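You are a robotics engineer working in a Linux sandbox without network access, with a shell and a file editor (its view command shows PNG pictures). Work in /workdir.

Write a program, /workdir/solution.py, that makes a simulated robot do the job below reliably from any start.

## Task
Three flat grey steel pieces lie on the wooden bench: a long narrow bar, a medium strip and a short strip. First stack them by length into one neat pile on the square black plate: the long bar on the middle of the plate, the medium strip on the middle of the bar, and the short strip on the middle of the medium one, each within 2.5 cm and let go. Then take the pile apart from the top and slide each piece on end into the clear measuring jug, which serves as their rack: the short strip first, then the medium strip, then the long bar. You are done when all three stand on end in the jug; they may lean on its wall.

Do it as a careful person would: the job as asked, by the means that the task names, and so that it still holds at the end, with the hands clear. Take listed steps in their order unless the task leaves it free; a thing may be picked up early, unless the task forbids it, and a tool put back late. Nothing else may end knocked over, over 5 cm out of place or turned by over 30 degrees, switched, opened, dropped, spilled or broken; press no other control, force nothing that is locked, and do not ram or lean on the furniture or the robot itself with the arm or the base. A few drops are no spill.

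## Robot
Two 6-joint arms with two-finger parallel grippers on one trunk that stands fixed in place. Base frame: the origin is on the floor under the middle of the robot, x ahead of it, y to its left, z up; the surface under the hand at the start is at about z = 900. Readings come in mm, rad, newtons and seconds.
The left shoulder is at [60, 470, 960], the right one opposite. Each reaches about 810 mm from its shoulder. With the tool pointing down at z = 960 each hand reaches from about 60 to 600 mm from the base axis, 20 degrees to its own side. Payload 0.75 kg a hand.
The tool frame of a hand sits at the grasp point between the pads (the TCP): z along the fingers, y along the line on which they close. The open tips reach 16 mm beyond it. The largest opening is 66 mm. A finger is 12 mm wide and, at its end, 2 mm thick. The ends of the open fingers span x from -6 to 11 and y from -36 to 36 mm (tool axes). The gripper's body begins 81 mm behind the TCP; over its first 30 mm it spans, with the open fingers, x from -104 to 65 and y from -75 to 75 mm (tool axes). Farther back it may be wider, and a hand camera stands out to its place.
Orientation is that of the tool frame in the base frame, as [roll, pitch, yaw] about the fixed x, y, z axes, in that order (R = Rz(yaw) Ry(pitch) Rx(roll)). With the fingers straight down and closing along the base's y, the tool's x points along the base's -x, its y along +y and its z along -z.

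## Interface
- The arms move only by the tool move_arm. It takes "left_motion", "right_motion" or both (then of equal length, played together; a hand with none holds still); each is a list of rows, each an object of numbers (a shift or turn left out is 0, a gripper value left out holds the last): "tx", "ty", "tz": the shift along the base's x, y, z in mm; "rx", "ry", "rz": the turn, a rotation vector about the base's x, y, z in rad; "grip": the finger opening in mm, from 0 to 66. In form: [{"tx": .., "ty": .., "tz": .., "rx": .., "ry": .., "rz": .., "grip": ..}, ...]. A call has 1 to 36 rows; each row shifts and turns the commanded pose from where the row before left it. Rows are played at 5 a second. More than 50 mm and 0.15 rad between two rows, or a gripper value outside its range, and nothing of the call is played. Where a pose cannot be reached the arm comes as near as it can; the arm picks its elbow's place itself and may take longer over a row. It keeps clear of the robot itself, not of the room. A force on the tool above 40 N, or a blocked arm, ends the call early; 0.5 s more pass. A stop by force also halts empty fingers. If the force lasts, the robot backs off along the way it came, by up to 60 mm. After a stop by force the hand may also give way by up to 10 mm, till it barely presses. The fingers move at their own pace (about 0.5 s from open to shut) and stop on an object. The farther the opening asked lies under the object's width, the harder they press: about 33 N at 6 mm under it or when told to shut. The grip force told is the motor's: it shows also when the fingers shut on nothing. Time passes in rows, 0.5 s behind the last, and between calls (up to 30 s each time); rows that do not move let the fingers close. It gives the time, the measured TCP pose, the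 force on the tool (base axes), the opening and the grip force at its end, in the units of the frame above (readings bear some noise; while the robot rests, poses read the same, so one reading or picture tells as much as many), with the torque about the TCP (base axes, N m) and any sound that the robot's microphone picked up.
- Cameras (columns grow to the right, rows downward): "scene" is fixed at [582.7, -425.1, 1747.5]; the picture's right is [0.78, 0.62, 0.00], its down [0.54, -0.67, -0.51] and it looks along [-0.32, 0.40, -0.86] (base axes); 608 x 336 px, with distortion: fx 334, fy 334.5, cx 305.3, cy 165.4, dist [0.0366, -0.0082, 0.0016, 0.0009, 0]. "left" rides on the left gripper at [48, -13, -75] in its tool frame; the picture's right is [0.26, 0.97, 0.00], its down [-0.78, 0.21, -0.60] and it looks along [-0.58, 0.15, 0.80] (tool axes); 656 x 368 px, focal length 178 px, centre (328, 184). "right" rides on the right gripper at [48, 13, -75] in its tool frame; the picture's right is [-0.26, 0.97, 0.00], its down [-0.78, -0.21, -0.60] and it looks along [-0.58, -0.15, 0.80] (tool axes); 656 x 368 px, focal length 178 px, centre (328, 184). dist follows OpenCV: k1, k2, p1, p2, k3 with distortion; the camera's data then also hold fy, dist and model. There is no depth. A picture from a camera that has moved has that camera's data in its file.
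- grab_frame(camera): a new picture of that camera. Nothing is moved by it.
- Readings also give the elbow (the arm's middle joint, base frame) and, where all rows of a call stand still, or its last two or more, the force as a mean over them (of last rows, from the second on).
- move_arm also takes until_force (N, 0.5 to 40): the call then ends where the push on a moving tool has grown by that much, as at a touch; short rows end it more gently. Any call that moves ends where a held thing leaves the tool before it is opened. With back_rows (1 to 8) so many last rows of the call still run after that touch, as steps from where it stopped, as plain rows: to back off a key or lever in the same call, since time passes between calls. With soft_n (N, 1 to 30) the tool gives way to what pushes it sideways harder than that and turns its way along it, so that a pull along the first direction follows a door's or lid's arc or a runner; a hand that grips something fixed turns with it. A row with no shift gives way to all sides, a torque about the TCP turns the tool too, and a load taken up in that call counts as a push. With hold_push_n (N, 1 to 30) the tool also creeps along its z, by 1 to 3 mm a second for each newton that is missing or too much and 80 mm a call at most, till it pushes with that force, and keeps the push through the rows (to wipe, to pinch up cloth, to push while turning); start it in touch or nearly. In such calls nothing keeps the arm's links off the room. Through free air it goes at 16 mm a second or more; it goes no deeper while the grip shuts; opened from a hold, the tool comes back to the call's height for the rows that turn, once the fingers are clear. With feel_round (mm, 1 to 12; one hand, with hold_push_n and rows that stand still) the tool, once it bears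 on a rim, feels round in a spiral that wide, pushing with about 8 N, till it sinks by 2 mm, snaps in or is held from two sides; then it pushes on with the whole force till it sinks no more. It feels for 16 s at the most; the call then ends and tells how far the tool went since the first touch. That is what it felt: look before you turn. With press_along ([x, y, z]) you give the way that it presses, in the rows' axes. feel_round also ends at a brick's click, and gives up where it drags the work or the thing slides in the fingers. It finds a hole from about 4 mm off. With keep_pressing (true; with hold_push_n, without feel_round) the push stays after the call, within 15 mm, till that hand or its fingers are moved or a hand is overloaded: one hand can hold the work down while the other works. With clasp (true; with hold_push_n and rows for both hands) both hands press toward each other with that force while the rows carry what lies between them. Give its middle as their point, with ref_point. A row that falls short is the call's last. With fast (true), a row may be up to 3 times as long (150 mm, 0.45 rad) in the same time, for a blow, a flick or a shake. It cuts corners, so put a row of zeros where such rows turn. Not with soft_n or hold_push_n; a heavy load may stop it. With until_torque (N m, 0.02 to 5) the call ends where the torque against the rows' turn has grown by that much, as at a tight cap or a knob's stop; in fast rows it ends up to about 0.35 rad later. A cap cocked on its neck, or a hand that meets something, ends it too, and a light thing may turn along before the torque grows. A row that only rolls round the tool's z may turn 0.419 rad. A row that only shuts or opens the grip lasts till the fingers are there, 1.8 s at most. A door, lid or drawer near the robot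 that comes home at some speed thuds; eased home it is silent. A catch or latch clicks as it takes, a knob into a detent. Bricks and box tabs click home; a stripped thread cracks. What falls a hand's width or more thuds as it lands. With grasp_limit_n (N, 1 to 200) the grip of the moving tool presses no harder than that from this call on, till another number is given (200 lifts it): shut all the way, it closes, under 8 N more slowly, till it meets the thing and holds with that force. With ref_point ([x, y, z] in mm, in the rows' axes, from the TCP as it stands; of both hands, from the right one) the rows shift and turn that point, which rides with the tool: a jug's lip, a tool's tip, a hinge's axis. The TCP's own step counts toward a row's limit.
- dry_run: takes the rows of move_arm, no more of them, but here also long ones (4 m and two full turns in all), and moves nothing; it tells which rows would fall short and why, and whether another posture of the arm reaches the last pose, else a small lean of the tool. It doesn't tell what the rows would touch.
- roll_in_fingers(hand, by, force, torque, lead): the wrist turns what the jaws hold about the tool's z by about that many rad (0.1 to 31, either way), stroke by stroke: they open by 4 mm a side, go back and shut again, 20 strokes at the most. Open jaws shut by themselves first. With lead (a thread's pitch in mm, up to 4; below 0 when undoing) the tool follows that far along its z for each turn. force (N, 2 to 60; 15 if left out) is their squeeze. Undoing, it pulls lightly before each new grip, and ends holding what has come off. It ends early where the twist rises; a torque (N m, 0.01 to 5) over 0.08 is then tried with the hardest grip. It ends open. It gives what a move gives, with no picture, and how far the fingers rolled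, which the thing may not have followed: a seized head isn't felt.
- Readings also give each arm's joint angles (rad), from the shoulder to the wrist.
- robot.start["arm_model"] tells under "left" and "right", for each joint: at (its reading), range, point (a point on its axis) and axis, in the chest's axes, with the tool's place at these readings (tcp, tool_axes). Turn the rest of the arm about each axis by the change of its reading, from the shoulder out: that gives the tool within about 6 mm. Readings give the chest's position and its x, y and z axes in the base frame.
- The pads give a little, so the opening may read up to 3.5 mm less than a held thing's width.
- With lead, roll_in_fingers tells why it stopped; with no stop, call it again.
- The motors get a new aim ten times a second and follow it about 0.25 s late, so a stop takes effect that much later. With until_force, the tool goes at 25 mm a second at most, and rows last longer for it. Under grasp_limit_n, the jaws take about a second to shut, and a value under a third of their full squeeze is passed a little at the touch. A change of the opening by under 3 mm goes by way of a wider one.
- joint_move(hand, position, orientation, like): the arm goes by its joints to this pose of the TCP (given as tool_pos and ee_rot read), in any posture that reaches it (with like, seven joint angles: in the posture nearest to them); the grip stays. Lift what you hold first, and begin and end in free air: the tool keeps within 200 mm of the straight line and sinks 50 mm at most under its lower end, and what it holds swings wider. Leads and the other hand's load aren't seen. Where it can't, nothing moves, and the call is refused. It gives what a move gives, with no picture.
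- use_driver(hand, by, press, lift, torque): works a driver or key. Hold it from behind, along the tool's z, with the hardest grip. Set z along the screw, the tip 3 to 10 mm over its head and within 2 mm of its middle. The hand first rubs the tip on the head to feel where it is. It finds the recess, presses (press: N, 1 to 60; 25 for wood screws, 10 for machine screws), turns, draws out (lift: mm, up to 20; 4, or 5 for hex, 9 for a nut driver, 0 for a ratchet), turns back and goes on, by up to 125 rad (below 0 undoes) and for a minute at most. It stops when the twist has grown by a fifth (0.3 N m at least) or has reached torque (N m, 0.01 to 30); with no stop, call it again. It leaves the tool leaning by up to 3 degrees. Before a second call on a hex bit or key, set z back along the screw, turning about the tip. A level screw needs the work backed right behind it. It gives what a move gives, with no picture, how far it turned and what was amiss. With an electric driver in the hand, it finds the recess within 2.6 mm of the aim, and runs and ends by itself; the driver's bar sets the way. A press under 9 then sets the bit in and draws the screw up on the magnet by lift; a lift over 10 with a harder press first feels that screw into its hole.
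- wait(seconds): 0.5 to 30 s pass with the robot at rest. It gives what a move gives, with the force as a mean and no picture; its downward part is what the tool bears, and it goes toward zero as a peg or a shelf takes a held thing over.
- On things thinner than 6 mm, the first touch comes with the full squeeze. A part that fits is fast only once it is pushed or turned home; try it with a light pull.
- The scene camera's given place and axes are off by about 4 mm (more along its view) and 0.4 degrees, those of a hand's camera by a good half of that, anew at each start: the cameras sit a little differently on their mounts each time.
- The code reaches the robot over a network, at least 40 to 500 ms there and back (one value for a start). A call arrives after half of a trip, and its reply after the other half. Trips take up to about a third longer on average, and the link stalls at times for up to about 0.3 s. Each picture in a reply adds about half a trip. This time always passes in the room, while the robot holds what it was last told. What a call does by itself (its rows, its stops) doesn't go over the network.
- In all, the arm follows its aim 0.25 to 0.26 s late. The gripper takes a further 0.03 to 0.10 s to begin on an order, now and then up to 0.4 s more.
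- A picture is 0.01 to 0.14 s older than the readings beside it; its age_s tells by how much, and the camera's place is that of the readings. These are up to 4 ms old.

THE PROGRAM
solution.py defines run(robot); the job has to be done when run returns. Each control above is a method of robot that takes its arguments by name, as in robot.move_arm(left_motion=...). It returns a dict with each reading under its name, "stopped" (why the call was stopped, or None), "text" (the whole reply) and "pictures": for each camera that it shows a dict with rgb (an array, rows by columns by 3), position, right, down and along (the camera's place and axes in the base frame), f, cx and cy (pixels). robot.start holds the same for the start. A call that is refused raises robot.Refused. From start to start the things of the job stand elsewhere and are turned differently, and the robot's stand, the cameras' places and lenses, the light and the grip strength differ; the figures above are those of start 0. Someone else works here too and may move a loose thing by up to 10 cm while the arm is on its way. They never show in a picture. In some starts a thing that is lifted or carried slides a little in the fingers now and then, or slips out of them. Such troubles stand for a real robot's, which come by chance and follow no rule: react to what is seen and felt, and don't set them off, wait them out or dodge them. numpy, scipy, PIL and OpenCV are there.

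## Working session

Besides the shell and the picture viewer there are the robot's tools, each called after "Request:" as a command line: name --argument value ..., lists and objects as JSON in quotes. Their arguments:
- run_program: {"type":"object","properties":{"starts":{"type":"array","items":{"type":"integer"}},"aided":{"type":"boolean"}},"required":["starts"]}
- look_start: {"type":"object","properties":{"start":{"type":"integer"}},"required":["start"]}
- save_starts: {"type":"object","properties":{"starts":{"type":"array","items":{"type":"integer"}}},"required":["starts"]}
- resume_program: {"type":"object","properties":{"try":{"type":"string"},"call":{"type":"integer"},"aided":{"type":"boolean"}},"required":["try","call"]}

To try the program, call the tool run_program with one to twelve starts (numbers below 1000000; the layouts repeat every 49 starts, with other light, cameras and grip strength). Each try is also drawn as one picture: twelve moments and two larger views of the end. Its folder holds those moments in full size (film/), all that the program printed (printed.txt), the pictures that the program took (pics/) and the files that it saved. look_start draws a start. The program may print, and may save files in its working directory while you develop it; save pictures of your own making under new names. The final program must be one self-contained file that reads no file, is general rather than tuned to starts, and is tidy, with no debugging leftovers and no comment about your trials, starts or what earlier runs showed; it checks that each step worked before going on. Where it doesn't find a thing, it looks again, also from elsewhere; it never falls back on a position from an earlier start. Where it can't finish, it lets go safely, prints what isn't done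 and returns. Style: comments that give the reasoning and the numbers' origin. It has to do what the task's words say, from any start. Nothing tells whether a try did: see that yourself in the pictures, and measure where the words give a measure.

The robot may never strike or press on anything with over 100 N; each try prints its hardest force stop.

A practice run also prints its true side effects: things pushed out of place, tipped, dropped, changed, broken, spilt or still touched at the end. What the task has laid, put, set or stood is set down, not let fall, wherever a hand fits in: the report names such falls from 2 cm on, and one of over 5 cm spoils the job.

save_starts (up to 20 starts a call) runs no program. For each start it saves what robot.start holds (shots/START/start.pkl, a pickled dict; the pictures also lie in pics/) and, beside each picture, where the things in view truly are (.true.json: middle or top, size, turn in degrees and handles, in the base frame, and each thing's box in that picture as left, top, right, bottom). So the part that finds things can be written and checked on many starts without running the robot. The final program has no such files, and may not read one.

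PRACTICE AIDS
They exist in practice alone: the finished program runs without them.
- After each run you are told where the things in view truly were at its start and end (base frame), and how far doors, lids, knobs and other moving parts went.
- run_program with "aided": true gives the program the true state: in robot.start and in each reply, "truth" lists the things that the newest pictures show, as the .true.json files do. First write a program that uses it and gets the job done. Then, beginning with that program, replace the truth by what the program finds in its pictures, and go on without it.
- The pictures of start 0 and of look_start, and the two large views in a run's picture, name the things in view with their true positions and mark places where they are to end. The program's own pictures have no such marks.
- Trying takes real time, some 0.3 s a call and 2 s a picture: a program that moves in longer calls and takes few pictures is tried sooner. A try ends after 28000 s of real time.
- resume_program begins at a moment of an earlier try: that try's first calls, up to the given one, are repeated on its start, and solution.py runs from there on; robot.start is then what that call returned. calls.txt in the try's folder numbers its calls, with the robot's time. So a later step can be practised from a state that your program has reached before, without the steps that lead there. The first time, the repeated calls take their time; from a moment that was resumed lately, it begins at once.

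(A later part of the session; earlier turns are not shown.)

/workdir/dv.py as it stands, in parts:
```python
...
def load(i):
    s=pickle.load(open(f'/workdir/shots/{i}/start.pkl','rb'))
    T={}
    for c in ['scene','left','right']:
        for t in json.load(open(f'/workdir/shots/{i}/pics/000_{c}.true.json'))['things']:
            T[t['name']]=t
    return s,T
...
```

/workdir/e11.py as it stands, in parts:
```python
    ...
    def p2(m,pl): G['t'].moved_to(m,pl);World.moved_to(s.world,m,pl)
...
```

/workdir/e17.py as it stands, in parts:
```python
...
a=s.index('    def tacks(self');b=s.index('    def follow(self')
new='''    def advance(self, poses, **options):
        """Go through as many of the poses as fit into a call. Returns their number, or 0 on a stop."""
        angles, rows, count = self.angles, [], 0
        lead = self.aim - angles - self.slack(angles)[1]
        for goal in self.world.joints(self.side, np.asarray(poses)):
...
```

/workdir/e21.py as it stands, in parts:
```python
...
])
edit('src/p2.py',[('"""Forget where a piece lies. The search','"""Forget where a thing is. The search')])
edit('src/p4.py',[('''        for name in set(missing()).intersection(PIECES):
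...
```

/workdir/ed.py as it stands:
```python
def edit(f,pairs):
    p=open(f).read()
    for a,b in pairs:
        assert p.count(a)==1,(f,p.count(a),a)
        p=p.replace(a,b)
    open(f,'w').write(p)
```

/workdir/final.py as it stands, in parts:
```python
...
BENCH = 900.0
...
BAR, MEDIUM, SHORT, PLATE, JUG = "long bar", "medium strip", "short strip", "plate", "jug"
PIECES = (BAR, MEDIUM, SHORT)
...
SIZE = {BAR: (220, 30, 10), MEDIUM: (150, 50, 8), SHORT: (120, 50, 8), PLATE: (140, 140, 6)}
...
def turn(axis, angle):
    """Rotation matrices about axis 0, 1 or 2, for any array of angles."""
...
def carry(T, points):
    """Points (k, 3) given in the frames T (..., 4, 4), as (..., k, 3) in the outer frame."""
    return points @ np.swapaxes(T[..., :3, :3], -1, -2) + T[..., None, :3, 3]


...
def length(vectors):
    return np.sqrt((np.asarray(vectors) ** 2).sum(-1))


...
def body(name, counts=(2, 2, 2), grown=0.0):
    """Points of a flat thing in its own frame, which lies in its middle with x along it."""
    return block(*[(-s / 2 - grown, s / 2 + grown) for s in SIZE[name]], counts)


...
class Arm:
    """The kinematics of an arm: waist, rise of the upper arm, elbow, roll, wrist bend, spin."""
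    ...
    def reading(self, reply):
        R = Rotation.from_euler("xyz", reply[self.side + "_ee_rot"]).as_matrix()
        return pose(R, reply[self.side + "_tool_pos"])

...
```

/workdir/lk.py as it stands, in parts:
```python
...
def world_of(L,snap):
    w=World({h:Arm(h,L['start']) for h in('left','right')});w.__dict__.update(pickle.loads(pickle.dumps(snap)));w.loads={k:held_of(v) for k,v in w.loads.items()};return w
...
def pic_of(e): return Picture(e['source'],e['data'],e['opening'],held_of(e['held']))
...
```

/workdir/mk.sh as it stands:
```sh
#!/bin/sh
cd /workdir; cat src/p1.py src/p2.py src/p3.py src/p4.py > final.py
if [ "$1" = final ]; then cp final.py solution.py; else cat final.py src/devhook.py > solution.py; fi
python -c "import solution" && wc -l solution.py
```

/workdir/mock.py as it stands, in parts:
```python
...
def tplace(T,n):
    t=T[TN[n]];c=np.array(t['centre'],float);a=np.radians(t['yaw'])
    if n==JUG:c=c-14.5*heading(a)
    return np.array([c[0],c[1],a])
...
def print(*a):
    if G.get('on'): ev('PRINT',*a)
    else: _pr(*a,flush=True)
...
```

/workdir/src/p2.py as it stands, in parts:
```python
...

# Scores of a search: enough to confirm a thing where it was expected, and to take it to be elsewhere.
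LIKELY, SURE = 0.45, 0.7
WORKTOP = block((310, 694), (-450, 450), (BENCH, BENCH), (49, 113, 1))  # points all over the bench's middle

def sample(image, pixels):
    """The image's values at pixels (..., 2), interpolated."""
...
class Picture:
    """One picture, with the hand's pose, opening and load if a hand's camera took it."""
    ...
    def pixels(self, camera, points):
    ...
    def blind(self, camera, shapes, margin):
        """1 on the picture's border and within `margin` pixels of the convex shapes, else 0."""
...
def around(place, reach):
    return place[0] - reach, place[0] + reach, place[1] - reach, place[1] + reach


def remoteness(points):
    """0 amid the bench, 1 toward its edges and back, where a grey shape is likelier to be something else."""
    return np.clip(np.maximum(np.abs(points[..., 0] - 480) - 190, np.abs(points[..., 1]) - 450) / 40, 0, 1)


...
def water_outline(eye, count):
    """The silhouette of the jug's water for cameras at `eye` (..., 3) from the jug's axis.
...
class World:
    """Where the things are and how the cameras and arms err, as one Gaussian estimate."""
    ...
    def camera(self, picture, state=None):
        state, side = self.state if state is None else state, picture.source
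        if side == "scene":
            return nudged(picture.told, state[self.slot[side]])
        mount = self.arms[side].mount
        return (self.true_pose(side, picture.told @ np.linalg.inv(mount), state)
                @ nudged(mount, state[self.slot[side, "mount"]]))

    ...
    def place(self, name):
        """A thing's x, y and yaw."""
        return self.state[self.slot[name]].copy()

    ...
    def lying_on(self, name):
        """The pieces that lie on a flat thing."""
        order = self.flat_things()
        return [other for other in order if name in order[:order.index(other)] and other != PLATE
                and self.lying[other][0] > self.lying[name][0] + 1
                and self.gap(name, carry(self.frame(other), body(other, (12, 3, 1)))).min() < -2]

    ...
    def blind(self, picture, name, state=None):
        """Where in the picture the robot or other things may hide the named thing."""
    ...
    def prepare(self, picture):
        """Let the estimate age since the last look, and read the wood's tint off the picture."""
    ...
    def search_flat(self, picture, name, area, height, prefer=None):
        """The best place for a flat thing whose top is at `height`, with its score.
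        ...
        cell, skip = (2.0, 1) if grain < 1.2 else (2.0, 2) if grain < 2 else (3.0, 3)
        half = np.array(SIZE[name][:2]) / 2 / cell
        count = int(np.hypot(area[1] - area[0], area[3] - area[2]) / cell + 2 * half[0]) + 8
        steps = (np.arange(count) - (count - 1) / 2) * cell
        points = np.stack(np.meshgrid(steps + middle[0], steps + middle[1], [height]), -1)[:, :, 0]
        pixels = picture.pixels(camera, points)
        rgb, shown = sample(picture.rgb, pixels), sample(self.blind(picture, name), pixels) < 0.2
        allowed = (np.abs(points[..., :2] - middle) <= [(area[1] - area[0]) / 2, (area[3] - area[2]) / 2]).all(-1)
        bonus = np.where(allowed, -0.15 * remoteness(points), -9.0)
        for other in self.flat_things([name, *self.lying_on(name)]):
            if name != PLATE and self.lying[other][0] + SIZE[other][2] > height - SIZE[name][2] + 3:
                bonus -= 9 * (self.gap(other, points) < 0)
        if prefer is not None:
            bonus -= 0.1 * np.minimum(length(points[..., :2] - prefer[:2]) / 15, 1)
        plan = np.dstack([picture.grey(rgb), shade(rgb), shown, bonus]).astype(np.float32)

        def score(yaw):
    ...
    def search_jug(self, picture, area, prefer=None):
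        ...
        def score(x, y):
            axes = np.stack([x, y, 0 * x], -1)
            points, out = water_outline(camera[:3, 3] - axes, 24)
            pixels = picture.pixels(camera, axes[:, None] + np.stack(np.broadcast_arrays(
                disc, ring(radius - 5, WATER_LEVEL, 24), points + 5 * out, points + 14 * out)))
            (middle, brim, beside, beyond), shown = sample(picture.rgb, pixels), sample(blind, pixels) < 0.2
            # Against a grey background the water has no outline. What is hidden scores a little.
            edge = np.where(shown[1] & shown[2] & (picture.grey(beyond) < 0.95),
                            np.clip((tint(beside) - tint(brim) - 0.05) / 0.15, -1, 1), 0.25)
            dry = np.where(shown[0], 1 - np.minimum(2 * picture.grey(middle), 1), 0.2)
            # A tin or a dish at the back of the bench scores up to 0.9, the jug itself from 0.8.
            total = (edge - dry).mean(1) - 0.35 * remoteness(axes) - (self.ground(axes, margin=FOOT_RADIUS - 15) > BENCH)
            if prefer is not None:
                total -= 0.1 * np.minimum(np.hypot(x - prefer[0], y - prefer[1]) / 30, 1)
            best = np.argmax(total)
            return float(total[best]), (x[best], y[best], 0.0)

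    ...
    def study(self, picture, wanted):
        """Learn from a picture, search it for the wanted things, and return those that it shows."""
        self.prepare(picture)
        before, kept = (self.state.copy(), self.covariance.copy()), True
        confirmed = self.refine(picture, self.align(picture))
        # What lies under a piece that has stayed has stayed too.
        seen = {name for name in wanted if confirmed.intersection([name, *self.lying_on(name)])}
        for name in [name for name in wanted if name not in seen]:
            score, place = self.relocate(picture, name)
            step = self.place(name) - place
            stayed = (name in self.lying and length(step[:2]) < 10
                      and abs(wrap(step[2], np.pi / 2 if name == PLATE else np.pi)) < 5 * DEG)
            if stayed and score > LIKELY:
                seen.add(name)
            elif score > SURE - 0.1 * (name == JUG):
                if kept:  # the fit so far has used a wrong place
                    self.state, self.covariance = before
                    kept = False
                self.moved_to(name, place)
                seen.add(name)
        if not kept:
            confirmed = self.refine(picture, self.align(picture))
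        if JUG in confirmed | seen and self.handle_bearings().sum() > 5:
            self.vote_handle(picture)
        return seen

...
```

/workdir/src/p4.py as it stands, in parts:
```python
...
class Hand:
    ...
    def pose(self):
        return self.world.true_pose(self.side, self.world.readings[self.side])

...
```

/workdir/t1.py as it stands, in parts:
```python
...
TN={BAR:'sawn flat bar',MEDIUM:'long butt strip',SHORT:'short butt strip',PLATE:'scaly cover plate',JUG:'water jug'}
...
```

View /workdir/dev/a.png

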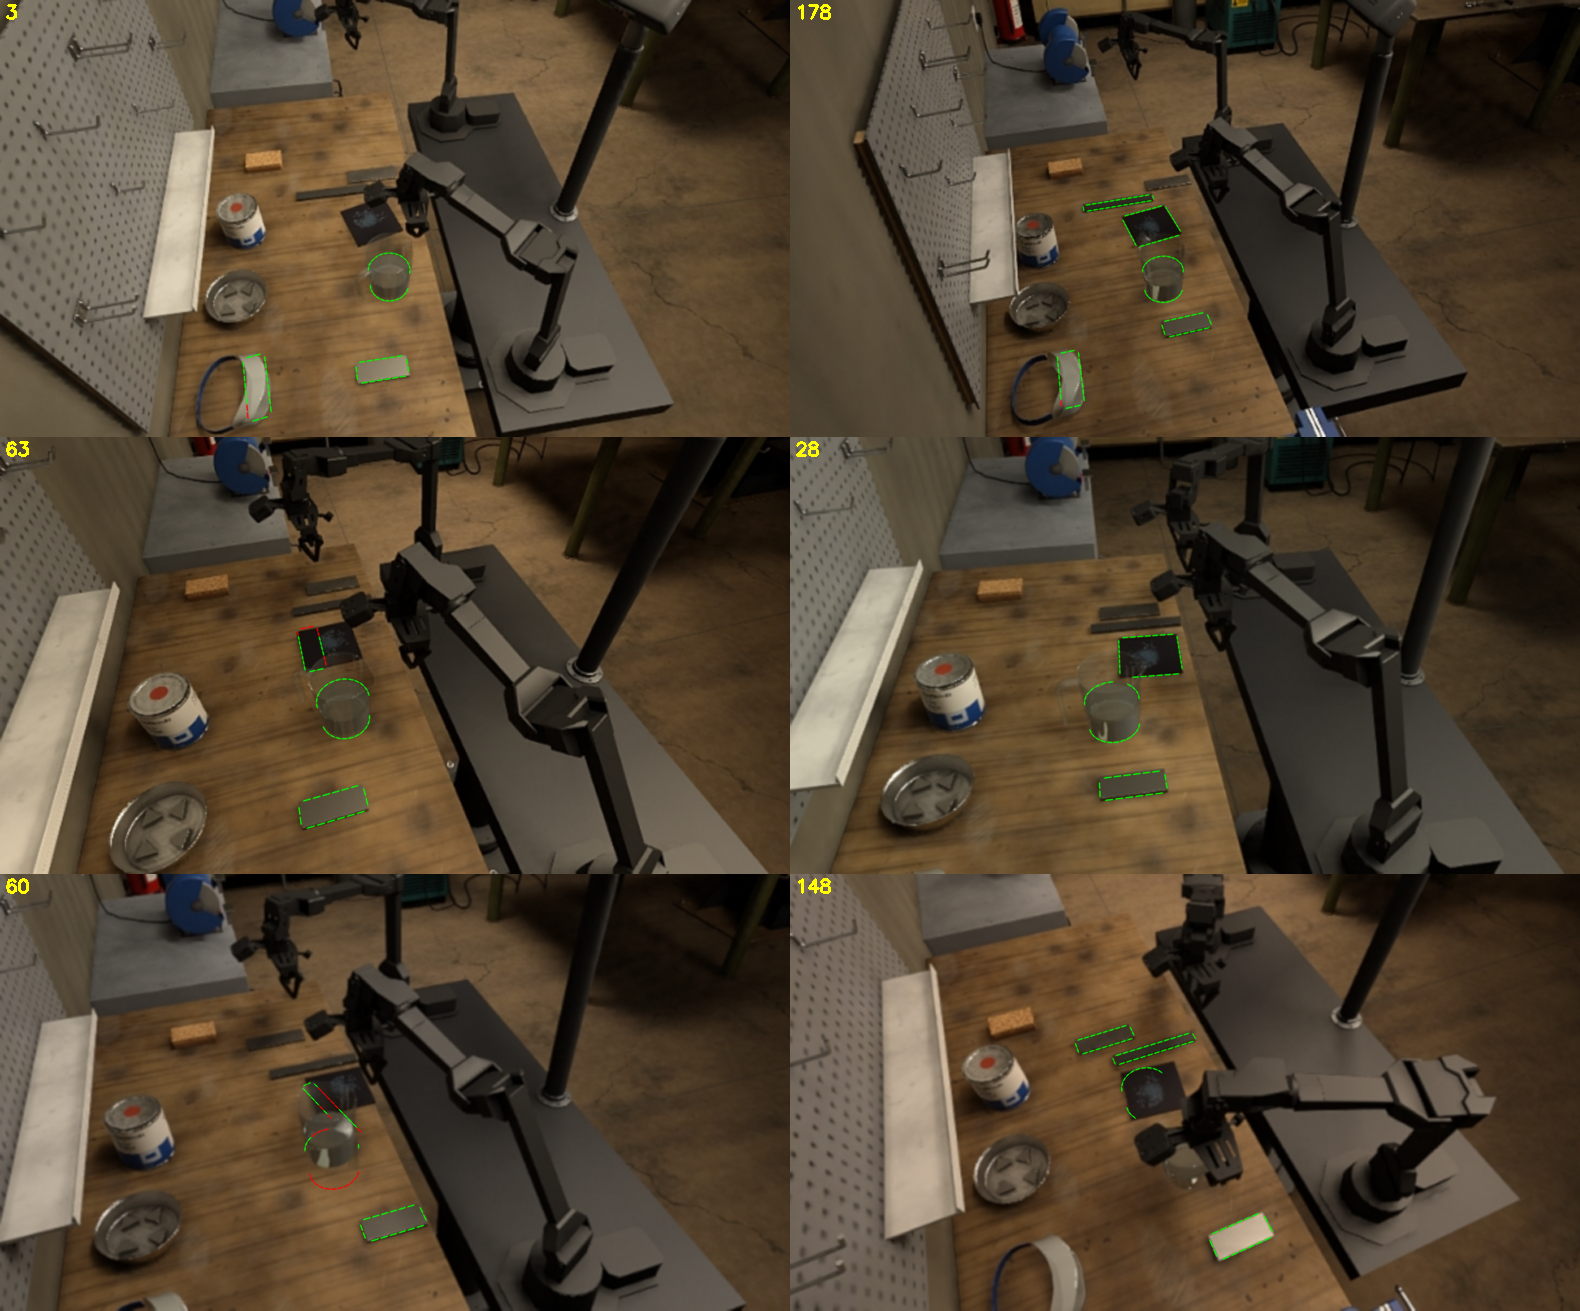

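```bash
cd /workdir && export OMP_NUM_THREADS=1 && cat > t39.py <<'EOF'
exec(open('lk.py').read().split("if __name__=='__main__':\n    a=")[0])
import glob,os
R={}
def test(w,pic,T,tag,kind):
    cam=w.camera(pic)
    for n in (PLATE,)+PIECES:
        if TN[n] not in T or T[TN[n]]['foot_top_z'][0]>901 or T[TN[n]]['tilt']>2 or kind=='hand' and (n not in w.lying or w.lying_on(n)): continue
        P=tplace(T,n);pts=carry(pose(turn(2,P[2]),[P[0],P[1],905]),body(n,(8,4,1),12));rays=cam[:3,3]-pts
        if sample(w.blind(pic,n),pic.pixels(cam,pts)).max()>0 or kind=='hand' and ((rays**2).sum(-1)>620*rays[:,2]).any(): continue
        sc,pl=w.search_flat(pic,n,around(P,20),BENCH+SIZE[n][2]/(2 if n==PLATE else 1),P*[9,9,1]);R.setdefault((kind,n),[]).append((round(sc+.1,2),tag))
if sys.argv[1]=='hand':
    for r in sorted(glob.glob('runs/0[12]*/log.pkl')):
        if r<'runs/017' or 'runs/021'<r<'runs/028': continue
        L=pickle.load(open(r,'rb'))
        for k,e in enumerate(L['looks'][:26]):
            if e['kind']=='study' and e['source']!='scene':
                w=world_of(L,e['after']);pic=pic_of(e);w.looked_from={};w.prepare(pic);test(w,pic,e['T'],f'{r[5:-8]}:{k}','hand')
else:
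    for i in sorted(int(x) for x in os.listdir('shots') if x.isdigit()):
        s,T=load(i);w=World({h:Arm(h,s) for h in('left','right')});w.readings={h:a.reading(s) for h,a in w.arms.items()}
        pic=Picture('scene',s['pictures']['scene']);w.prepare(pic);test(w,pic,T,i,'scene')
for k,v in R.items(): print(k,len(v),np.percentile([x[0] for x in v],[5,10,25,50]).round(2).tolist(),sorted(v)[:6])
EOF
(timeout 560 python t39.py hand > dev/o39.txt 2>&1 &) ; timeout 560 python t39.py scene; sleep 5; cat dev/o39.txt
```

```text
('scene', 'plate') 142 [0.91, 0.92, 0.95, 0.97] [(0.83, 178), (0.88, 62), (0.88, 158), (0.88, 222), (0.89, 236), (0.9, 12)]
('scene', 'long bar') 158 [0.86, 0.87, 0.92, 0.97] [(0.62, 28), (0.75, 153), (0.83, 72), (0.84, 213), (0.84, 223), (0.85, 17)]
('scene', 'medium strip') 163 [0.85, 0.88, 0.94, 0.97] [(0.75, 33), (0.77, 66), (0.8, 82), (0.8, 162), (0.83, 17), (0.83, 40)]
('scene', 'short strip') 191 [0.9, 0.95, 0.98, 0.99] [(0.85, 142), (0.86, 54), (0.87, 83), (0.87, 180), (0.87, 229), (0.87, 240)]
('hand', 'short strip') 14 [0.93, 0.94, 0.96, 0.99] [(0.92, '028_start115:15'), (0.93, '017_start17:15'), (0.96, '017_start6:3'), (0.96, '018_start6:3'), (0.97, '017_start17:19'), (0.98, '028_start115:19')]
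('hand', 'medium strip') 4 [1.0, 1.0, 1.0, 1.0] [(1.0, '018_start41:1'), (1.0, '019_start41:1'), (1.0, '020_start41:1'), (1.0, '028_start99:1')]
```

```bash
cd /workdir && export OMP_NUM_THREADS=1 && cat > e22.py <<'EOF'
from ed import edit
edit('src/p2.py',[('''# Scores of a search: enough to confirm a thing where it was expected, and to take it to be elsewhere.
LIKELY, SURE = 0.45, 0.7
''','''# Scores of a search that are enough to confirm a thing where it was expected, to take it to be
# near there, and to take it to be anywhere. A thing in plain view scores 0.8 or more.
LIKELY, SURE, PLAIN = 0.45, 0.7, 0.78
'''),
('''    """0 amid the bench, 1 toward its edges and back, where a grey shape is likelier to be something else."""
    return np.clip(np.maximum(np.abs(points[..., 0] - 480) - 190, np.abs(points[..., 1]) - 450) / 40, 0, 1)
''','''    """What a find loses at the bench's edges and back, where a tin or goggles can score up to 0.9."""
    x, y = points[..., 0], np.abs(points[..., 1])
    return np.maximum(np.interp(x, [250, 290, 665, 705], [0.15, 0, 0, 0.3]), np.interp(y, [500, 540], [0, 0.15]))
'''),
('-0.15 * remoteness(points)','-remoteness(points)'),
('''            # A tin or a dish at the back of the bench scores up to 0.9, the jug itself from 0.8.
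            total = (edge - dry).mean(1) - 0.35 * remoteness(axes) - (''','''            total = (edge - dry).mean(1) - remoteness(axes) - ('''),
('''            elif score > SURE - 0.1 * (name == JUG):''','''            elif score > (SURE - 0.1 * (name == JUG) if self.place(name).any() else PLAIN):  # pieces in it hide the water'''),
])
EOF
python e22.py && (timeout 560 python t35.py 0 > dev/o35a.txt &) ; timeout 560 python t35.py 1; sleep 10; cat dev/o35a.txt
```

```text
25 ['unseen medium strip 0.62 vis 0.94']
61 ['unseen short strip 0.62 vis 0.91']
65 ['unseen plate 0.75 vis 0.94']
67 ['unseen plate 0.72 vis 0.94']
168 ['unseen plate 0.65 vis 0.91']
172 ['unseen plate 0.67 vis 0.94']
192 ['unseen plate 0.71 vis 0.93']
28 ['unseen long bar 0.62 vis 1.00', 'unseen medium strip 0.62 vis 0.90']
66 ['unseen medium strip 0.77 vis 1.00']
70 ['unseen plate 0.76 vis 0.93']
72 ['unseen plate 0.77 vis 0.90']
153 ['unseen long bar 0.75 vis 1.00']
165 ['unseen medium strip 0.65 vis 0.92', 'unseen plate 0.70 vis 0.94']
```

```bash
cd /workdir && export OMP_NUM_THREADS=1 && cat > t40.py <<'EOF'
exec(open('lk.py').read().split("if __name__=='__main__':\n    a=")[0])
S=pickle.load(open('dev/juglooks.pkl','rb'));E=[]
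for n,(r,k,st,e) in list(enumerate(S))[int(sys.argv[1])::2]:
    if e['T'][TN[JUG]]['tilt']>5 or r<'017' or (len(e['wanted'])>1 and not r.startswith('028')): continue
    w=world_of(dict(start=st),e['before']);pic=pic_of(e);P=tplace(e['T'],JUG);e0=length((w.place(JUG)-P)[:2]);sc={};rl=w.relocate
    def f(p,n):
        x=rl(p,n);sc[n]=round(x[0],2);return x
    w.relocate=f
    seen=w.study(pic,e['wanted']);cam=w.camera(pic);ax=np.array([P[0],P[1],0])
    pts,out=water_outline(cam[:3,3]-ax,24);vis=1-sample(w.blind(pic,JUG),pic.pixels(cam,ax+pts)).mean()
    err=length((w.place(JUG)-P)[:2]);old=length((world_of(dict(start=st),e['after']).place(JUG)-P)[:2])
    if JUG not in seen or err>8 or e0>20: print(r,k,e['source'],'vis %.2f'%vis,'seen' if JUG in seen else 'UNSEEN',sc.get(JUG),'err %.0f -> %.0f (old %.0f)'%(e0,err,old),flush=True)
    E.append(err)
print(len(E),np.percentile(E,[50,75]))
EOF
(timeout 560 python t40.py 0 > dev/o40.txt 2>&1 &) ; timeout 560 python t40.py 1; sleep 10; cat dev/o40.txt
```

```text
017_start32 5 left vis 0.88 seen None err 13 -> 13 (old 13)
017_start32 7 left vis 0.69 seen None err 12 -> 12 (old 12)
017_start32 56 scene vis 1.00 seen None err 13 -> 13 (old 13)
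018_start1 28 scene vis 1.00 seen None err 10 -> 10 (old 10)
018_start1 34 scene vis 1.00 seen None err 10 -> 10 (old 10)
018_start1 41 scene vis 1.00 seen None err 10 -> 10 (old 10)
018_start17 81 scene vis 1.00 seen None err 8 -> 8 (old 8)
028_start100 0 scene vis 1.00 seen 1.0 err 602 -> 6 (old 6)
028_start107 0 scene vis 1.00 seen 1.0 err 382 -> 3 (old 3)
028_start107 36 scene vis 0.84 seen None err 10 -> 10 (old 10)
028_start107 44 scene vis 0.88 seen None err 8 -> 8 (old 8)
028_start110 0 scene vis 1.00 seen 1.0 err 496 -> 5 (old 6)
028_start115 0 scene vis 1.00 seen 0.95 err 638 -> 5 (old 6)
028_start136 62 scene vis 1.00 seen None err 10 -> 10 (old 10)
028_start136 68 scene vis 1.00 seen None err 11 -> 11 (old 11)
028_start137 5 left vis 0.00 UNSEEN 0.43 err 332 -> 332 (old 332)
028_start137 7 left vis 0.12 UNSEEN 0.4 err 331 -> 331 (old 331)
028_start137 34 scene vis 0.74 seen None err 238 -> 238 (old 238)
028_start137 41 scene vis 1.00 seen None err 207 -> 207 (old 207)
028_start137 51 scene vis 1.00 seen None err 207 -> 208 (old 208)
028_start137 62 scene vis 1.00 seen None err 207 -> 207 (old 207)
028_start142 7 left vis 0.00 UNSEEN 0.36 err 456 -> 457 (old 457)
028_start142 9 left vis 0.00 UNSEEN 0.36 err 456 -> 456 (old 456)
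028_start142 11 right vis 0.08 seen None err 456 -> 456 (old 456)
80 [5.4 7.9]
017_start32 6 left vis 1.00 seen None err 13 -> 12 (old 12)
017_start32 36 scene vis 1.00 seen None err 15 -> 15 (old 15)
017_start32 46 scene vis 1.00 seen None err 15 -> 15 (old 15)
018_start1 30 scene vis 1.00 seen None err 10 -> 10 (old 10)
018_start1 36 scene vis 1.00 seen None err 10 -> 10 (old 10)
018_start1 43 scene vis 1.00 seen None err 10 -> 10 (old 10)
018_start6 57 scene vis 0.90 seen None err 9 -> 9 (old 9)
028_start107 31 scene vis 1.00 seen None err 10 -> 10 (old 10)
028_start107 38 scene vis 1.00 seen None err 9 -> 8 (old 8)
028_start107 46 scene vis 1.00 seen None err 10 -> 10 (old 10)
028_start115 33 scene vis 0.38 UNSEEN 0.41 err 3 -> 3 (old 3)
028_start136 0 scene vis 1.00 seen 1.0 err 367 -> 8 (old 8)
028_start136 66 scene vis 1.00 seen None err 10 -> 10 (old 10)
028_start137 0 scene vis 1.00 seen 1.0 err 540 -> 2 (old 237)
028_start137 6 left vis 0.00 seen 0.53 err 332 -> 331 (old 331)
028_start137 32 scene vis 0.71 seen None err 247 -> 247 (old 247)
028_start137 36 scene vis 0.89 seen None err 224 -> 224 (old 224)
028_start137 46 scene vis 1.00 seen None err 207 -> 207 (old 207)
028_start137 56 scene vis 1.00 seen None err 207 -> 207 (old 207)
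028_start142 0 scene vis 0.19 UNSEEN 0.69 err 508 -> 508 (old 447)
028_start142 8 left vis 0.00 UNSEEN 0.49 err 457 -> 456 (old 456)
028_start142 10 right vis 0.00 UNSEEN 0.19 err 456 -> 456 (old 456)
028_start99 0 scene vis 1.00 seen 0.94 err 510 -> 12 (old 12)
75 [5.6 8.7]
```

```bash
cd /workdir && export OMP_NUM_THREADS=1 && ./mk.sh && ls -ld --time-style=full-iso runs/027* runs/028* runs/020* | awk '{print $6,$7,$9}' && tail -n 3 runs/028*/printed.txt | grep calls; ls -l --time-style=full-iso e19.py | awk '{print $6,$7}'; cat mock.py | head -120
```

```text
2240 solution.py
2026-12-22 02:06:28.713683357 runs/020_start17
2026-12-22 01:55:18.001683357 runs/020_start36
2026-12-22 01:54:11.529683357 runs/020_start38
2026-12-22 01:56:50.285683357 runs/020_start41
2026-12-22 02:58:11.773683357 runs/027_start17
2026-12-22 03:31:45.337683357 runs/028_start100
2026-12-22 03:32:39.809683357 runs/028_start107
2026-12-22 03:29:39.485683357 runs/028_start110
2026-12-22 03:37:43.905683357 runs/028_start115
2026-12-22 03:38:24.493683357 runs/028_start136
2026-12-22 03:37:17.085683357 runs/028_start137
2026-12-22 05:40:50.745683357 runs/028_start142
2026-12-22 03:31:15.029683357 runs/028_start99
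calls 410 looks 43 cpu 39
calls 403 looks 47 cpu 57
calls 418 looks 43 cpu 55
calls 566 looks 59 cpu 109
calls 640 looks 69 cpu 89
calls 682 looks 67 cpu 78
calls 906 looks 156 cpu 596
calls 446 looks 49 cpu 54
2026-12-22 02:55:31.573683357
"""Logic test with a kinematic stand-in: python mock.py first last seed [-q] [-n: no troubles] [-v]"""
import sys,time,traceback,copy
exec(open('final.py').read())
from dv import load
np.set_printoptions(precision=1,suppress=True,linewidth=200)
TN={BAR:'sawn flat bar',MEDIUM:'long butt strip',SHORT:'short butt strip',PLATE:'scaly cover plate',JUG:'water jug'}
def tplace(T,n):
    t=T[TN[n]];c=np.array(t['centre'],float);a=np.radians(t['yaw'])
    if n==JUG:c=c-14.5*heading(a)
    return np.array([c[0],c[1],a])
G={}
def ev(*a):
    G['ev'].append(' '.join(str(x) for x in a))
    if '-v' in sys.argv: print('   ',*a)
class R:
    Refused=RuntimeError
    def __init__(s,start): s.start=start
    def grab_frame(s,camera): return s.start
def sync(w):
    t=G['t'];w.lying={}
    for n in t.lying: w.put(n,t.place(n),1.)
    w.handle_votes=-20.*(np.abs(wrap(BEARINGS-t.place(JUG)[2]))>6*DEG)
def study(w,pic,wanted):
    sync(w);return {n for n in wanted if n in G['t'].lying}
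World.study=study
World.gauge=lambda w,pic,held,sw:held
Hand.picture=lambda s:type('P',(),{})()
Hand.slack=lambda s,a:(np.full(6,1e-9),np.zeros(6))
def free(t,n,pl):
    p=Planner(t,{});pts=carry(pose(turn(2,pl[2]),pl*[1,1,0]+UP*935),body(n,(12,3,1))) if n!=JUG else pl*[1,1,0]+ring(62,935)
    if pts[:,0].min()<290 or pts[:,0].max()>(700 if n!=JUG else 680) or np.abs(pts[:,1]).max()>520: return False
    if n!=JUG and p.jug_distance(pts).min()<5: return False
    return all(t.gap(o,pts).min()>4 for o in t.flat_things([n]))
def disturb():
    t,rng=G['t'],G['rng']
    for _ in range(50):
        n=rng.choice([n for n in t.lying if n==JUG or (t.lying[n][0]==BENCH and not t.lying_on(n))])
        pl=t.place(n)+np.r_[heading(rng.uniform(0,7))[:2]*rng.uniform(40,100),rng.uniform(-.4,.4)]
        if free(t,n,pl): t.put(n,pl,1.);ev('MOVED',n,pl);return
def call(s,rows,driven=0.,**o):
    w,t,rng=s.world,G['t'],G['rng'];G['calls']+=1
    if 'grip' in rows[0]:
        g=rows[0]['grip'];s.width=g
        if g==0:
            if not s.held:
                tips=carry(s.pose,Held.TIPS[None])[0]
                n=[n for n in t.flat_things([PLATE]) if t.gap(n,tips)<0][-1];del t.lying[n];s.width=SIZE[n][1]
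            else: s.width=SIZE[s.held.name][1]
        return None
    T=w.readings[s.side];p=Planner(t,{})
    for r in rows:
        T0=T;T=nudged(T,np.array([r.get(k,0) for k in('tx','ty','tz','rx','ry','rz')]))
        ins=length((carry(T,Held.TIPS[None])[0]-t.frame(JUG)[:3,3])[:2])<50;room=p.room(s.side,T,s.width,s.held,ins)
        wh=lambda:'/'.join([f.name for f in traceback.extract_stack() if f.filename=='<string>'][3:-2])
        if s.held:
            k=wh().split('/');k='/'.join([x for x in k if x in('pick','put','stand_up','slide_in','lay_down','back_off','travel','inspect','sink')]);prop=k=='stand_up' and p.floor_room(T,None)<SIZE[s.held.name][0]-INSET[s.held.name]-20
            ex=s.arm.burden(T,WEIGHT[s.held.name]*(PROPPED if prop else 1))-LIFTS;up=(s.arm.joints(T)-s.arm.joints(T0))[1]*1000
            if ex>0:
                e=G['ex'].setdefault(s.held.name[:3]+':'+k,[0,0]);e[0]=max(e[0],ex);e[1]+=max(up,0)*(ex>.15)
        if room<G['room']: G['room']=float(room);G['rw']=wh()+' z%.0f w%.0f t%.0f'%(T[2,3],s.width,yaw_and_tilt(T)[1]/DEG)
        if G['calls']>12 and p.strain(s.side,T)>G['strain']: G['strain']=float(p.strain(s.side,T));G['sw']=wh()
    w.readings[s.side]=T;s.aim=s.angles
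    if s.held and len(rows)>2 and rng.random()<G['slip'] and p.floor_room(T,None)>10:
        n=s.held.name;c=(T@s.held.frame)[:3,3];s.held=None;w.lose(n,c);s.width=0
        if length((c-t.place(JUG))[:2])<45: ev('SLIP into jug',n)
        else:
            for k in range(200):
                pl=np.r_[c[:2]+rng.normal(size=2)*(20+k/3),rng.uniform(0,3.2)]
                if free(t,n,pl) or (k<3 and t.gap(PLATE,pl)<-20): break
            t.put(n,pl,1.);ev('SLIP',n,pl)
        raise Stuck(f"the {n} has slipped out of the fingers")
Hand.call=call
def lower(s,way,probe,beyond,push=3.5):
    s.advance([way(10.)]);s.advance([way(0.)]);return 0.
Hand.lower=lower
_tr=Hand.travel
def travel(s,goal):
    if G['moves'] and G['rng'].random()<.06 and apart(s.pose,goal)>100: G['moves']-=1;disturb()
    _tr(s,goal)
Hand.travel=travel
World.feel=lambda *a:None
_lg=Job.let_go
def let_go(s,h):
    f=h.pose@h.held.frame;G['t'].put(h.held.name,[f[0,3],f[1,3],np.arctan2(f[1,0],f[0,0])],1.);_lg(s,h)
Job.let_go=let_go
_sh=Job.drag
def drag(s,side,n,which):
    ev('drag',side,n,which)
    def p2(m,pl): G['t'].moved_to(m,pl);World.moved_to(s.world,m,pl)
    s.world.moved_to=p2
    try:_sh(s,side,n,which)
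    finally: del s.world.moved_to
Job.drag=drag
_pk=Job.pick
def pick(s,side,n,off,onward=0.):
    ev('pick',side[0],n[:3],'end' if off else 'mid',s.world.place(n)*[1,1,1/DEG],'%.0f'%s.planner.picks(side,n,off)[1].min());G['picks']+=1;_pk(s,side,n,off,onward)
Job.pick=pick
_pr=print
def print(*a):
    if G.get('on'): ev('PRINT',*a)
    else: _pr(*a,flush=True)
def ev(*a): G['ev'].append(' '.join(str(x) for x in a))
if __name__=='__main__':
  a,b,seed=map(int,sys.argv[1:4]);step=2 if '-2' in sys.argv else 1
  for i in range(a,b+1,step):
    s,T=load(i);t=World({h:Arm(h,s) for h in('left','right')})
    for n in (PLATE,JUG)+PIECES: t.put(n,tplace(T,n),1.)
    t.handle_votes=-20.*(np.abs(wrap(BEARINGS-t.place(JUG)[2]))>6*DEG)
    q='-n' not in sys.argv;G.update(ex={},t=t,rng=np.random.default_rng(seed*100+i),ev=[],calls=0,room=99.,strain=0.,picks=0,slip=.02*q,moves=2*q,on=True);t0=time.time()
    try: run(R(s))
    except Exception: ev(traceback.format_exc())
    G['on']=False;ok=any('Done' in e for e in G['ev'])
    other=[e for e in G['ev'] if 'PRINT' in e and not any(k in e for k in('Done','slipped','has moved from'))]
    if not ok or other or G['room']<3 or G['strain']>100 or G['picks']>10 or '-v' in sys.argv: print(i,'ok' if ok else 'FAIL','picks',G['picks'],'calls',G['calls'],'room %.0f %s strain %.0f %s'%(G['room'],G['rw']*(G['room']<3),G['strain'],G['sw']*(G['strain']>100)),'%.0fs'%(time.time()-t0),'drag'*any('drag' in e for e in G['ev']),*[o[20:] for o in other[:2]])
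    if G['ex'] and '-x' in sys.argv: print(i,'picks',G['picks'],*['%s %.1f/%.0f'%(k,*v) for k,v in G['ex'].items()])
    if not ok or '-v' in sys.argv:
        for e in G['ev'][-(60 if '-v' in sys.argv else 14):]: print('     ',e[-600:])
```

```bash
cd /workdir && export OMP_NUM_THREADS=1 && (nohup python mock.py 0 48 5 > dev/mock5.txt 2>&1 &) ; sleep 2
```

```text
(no output)
```

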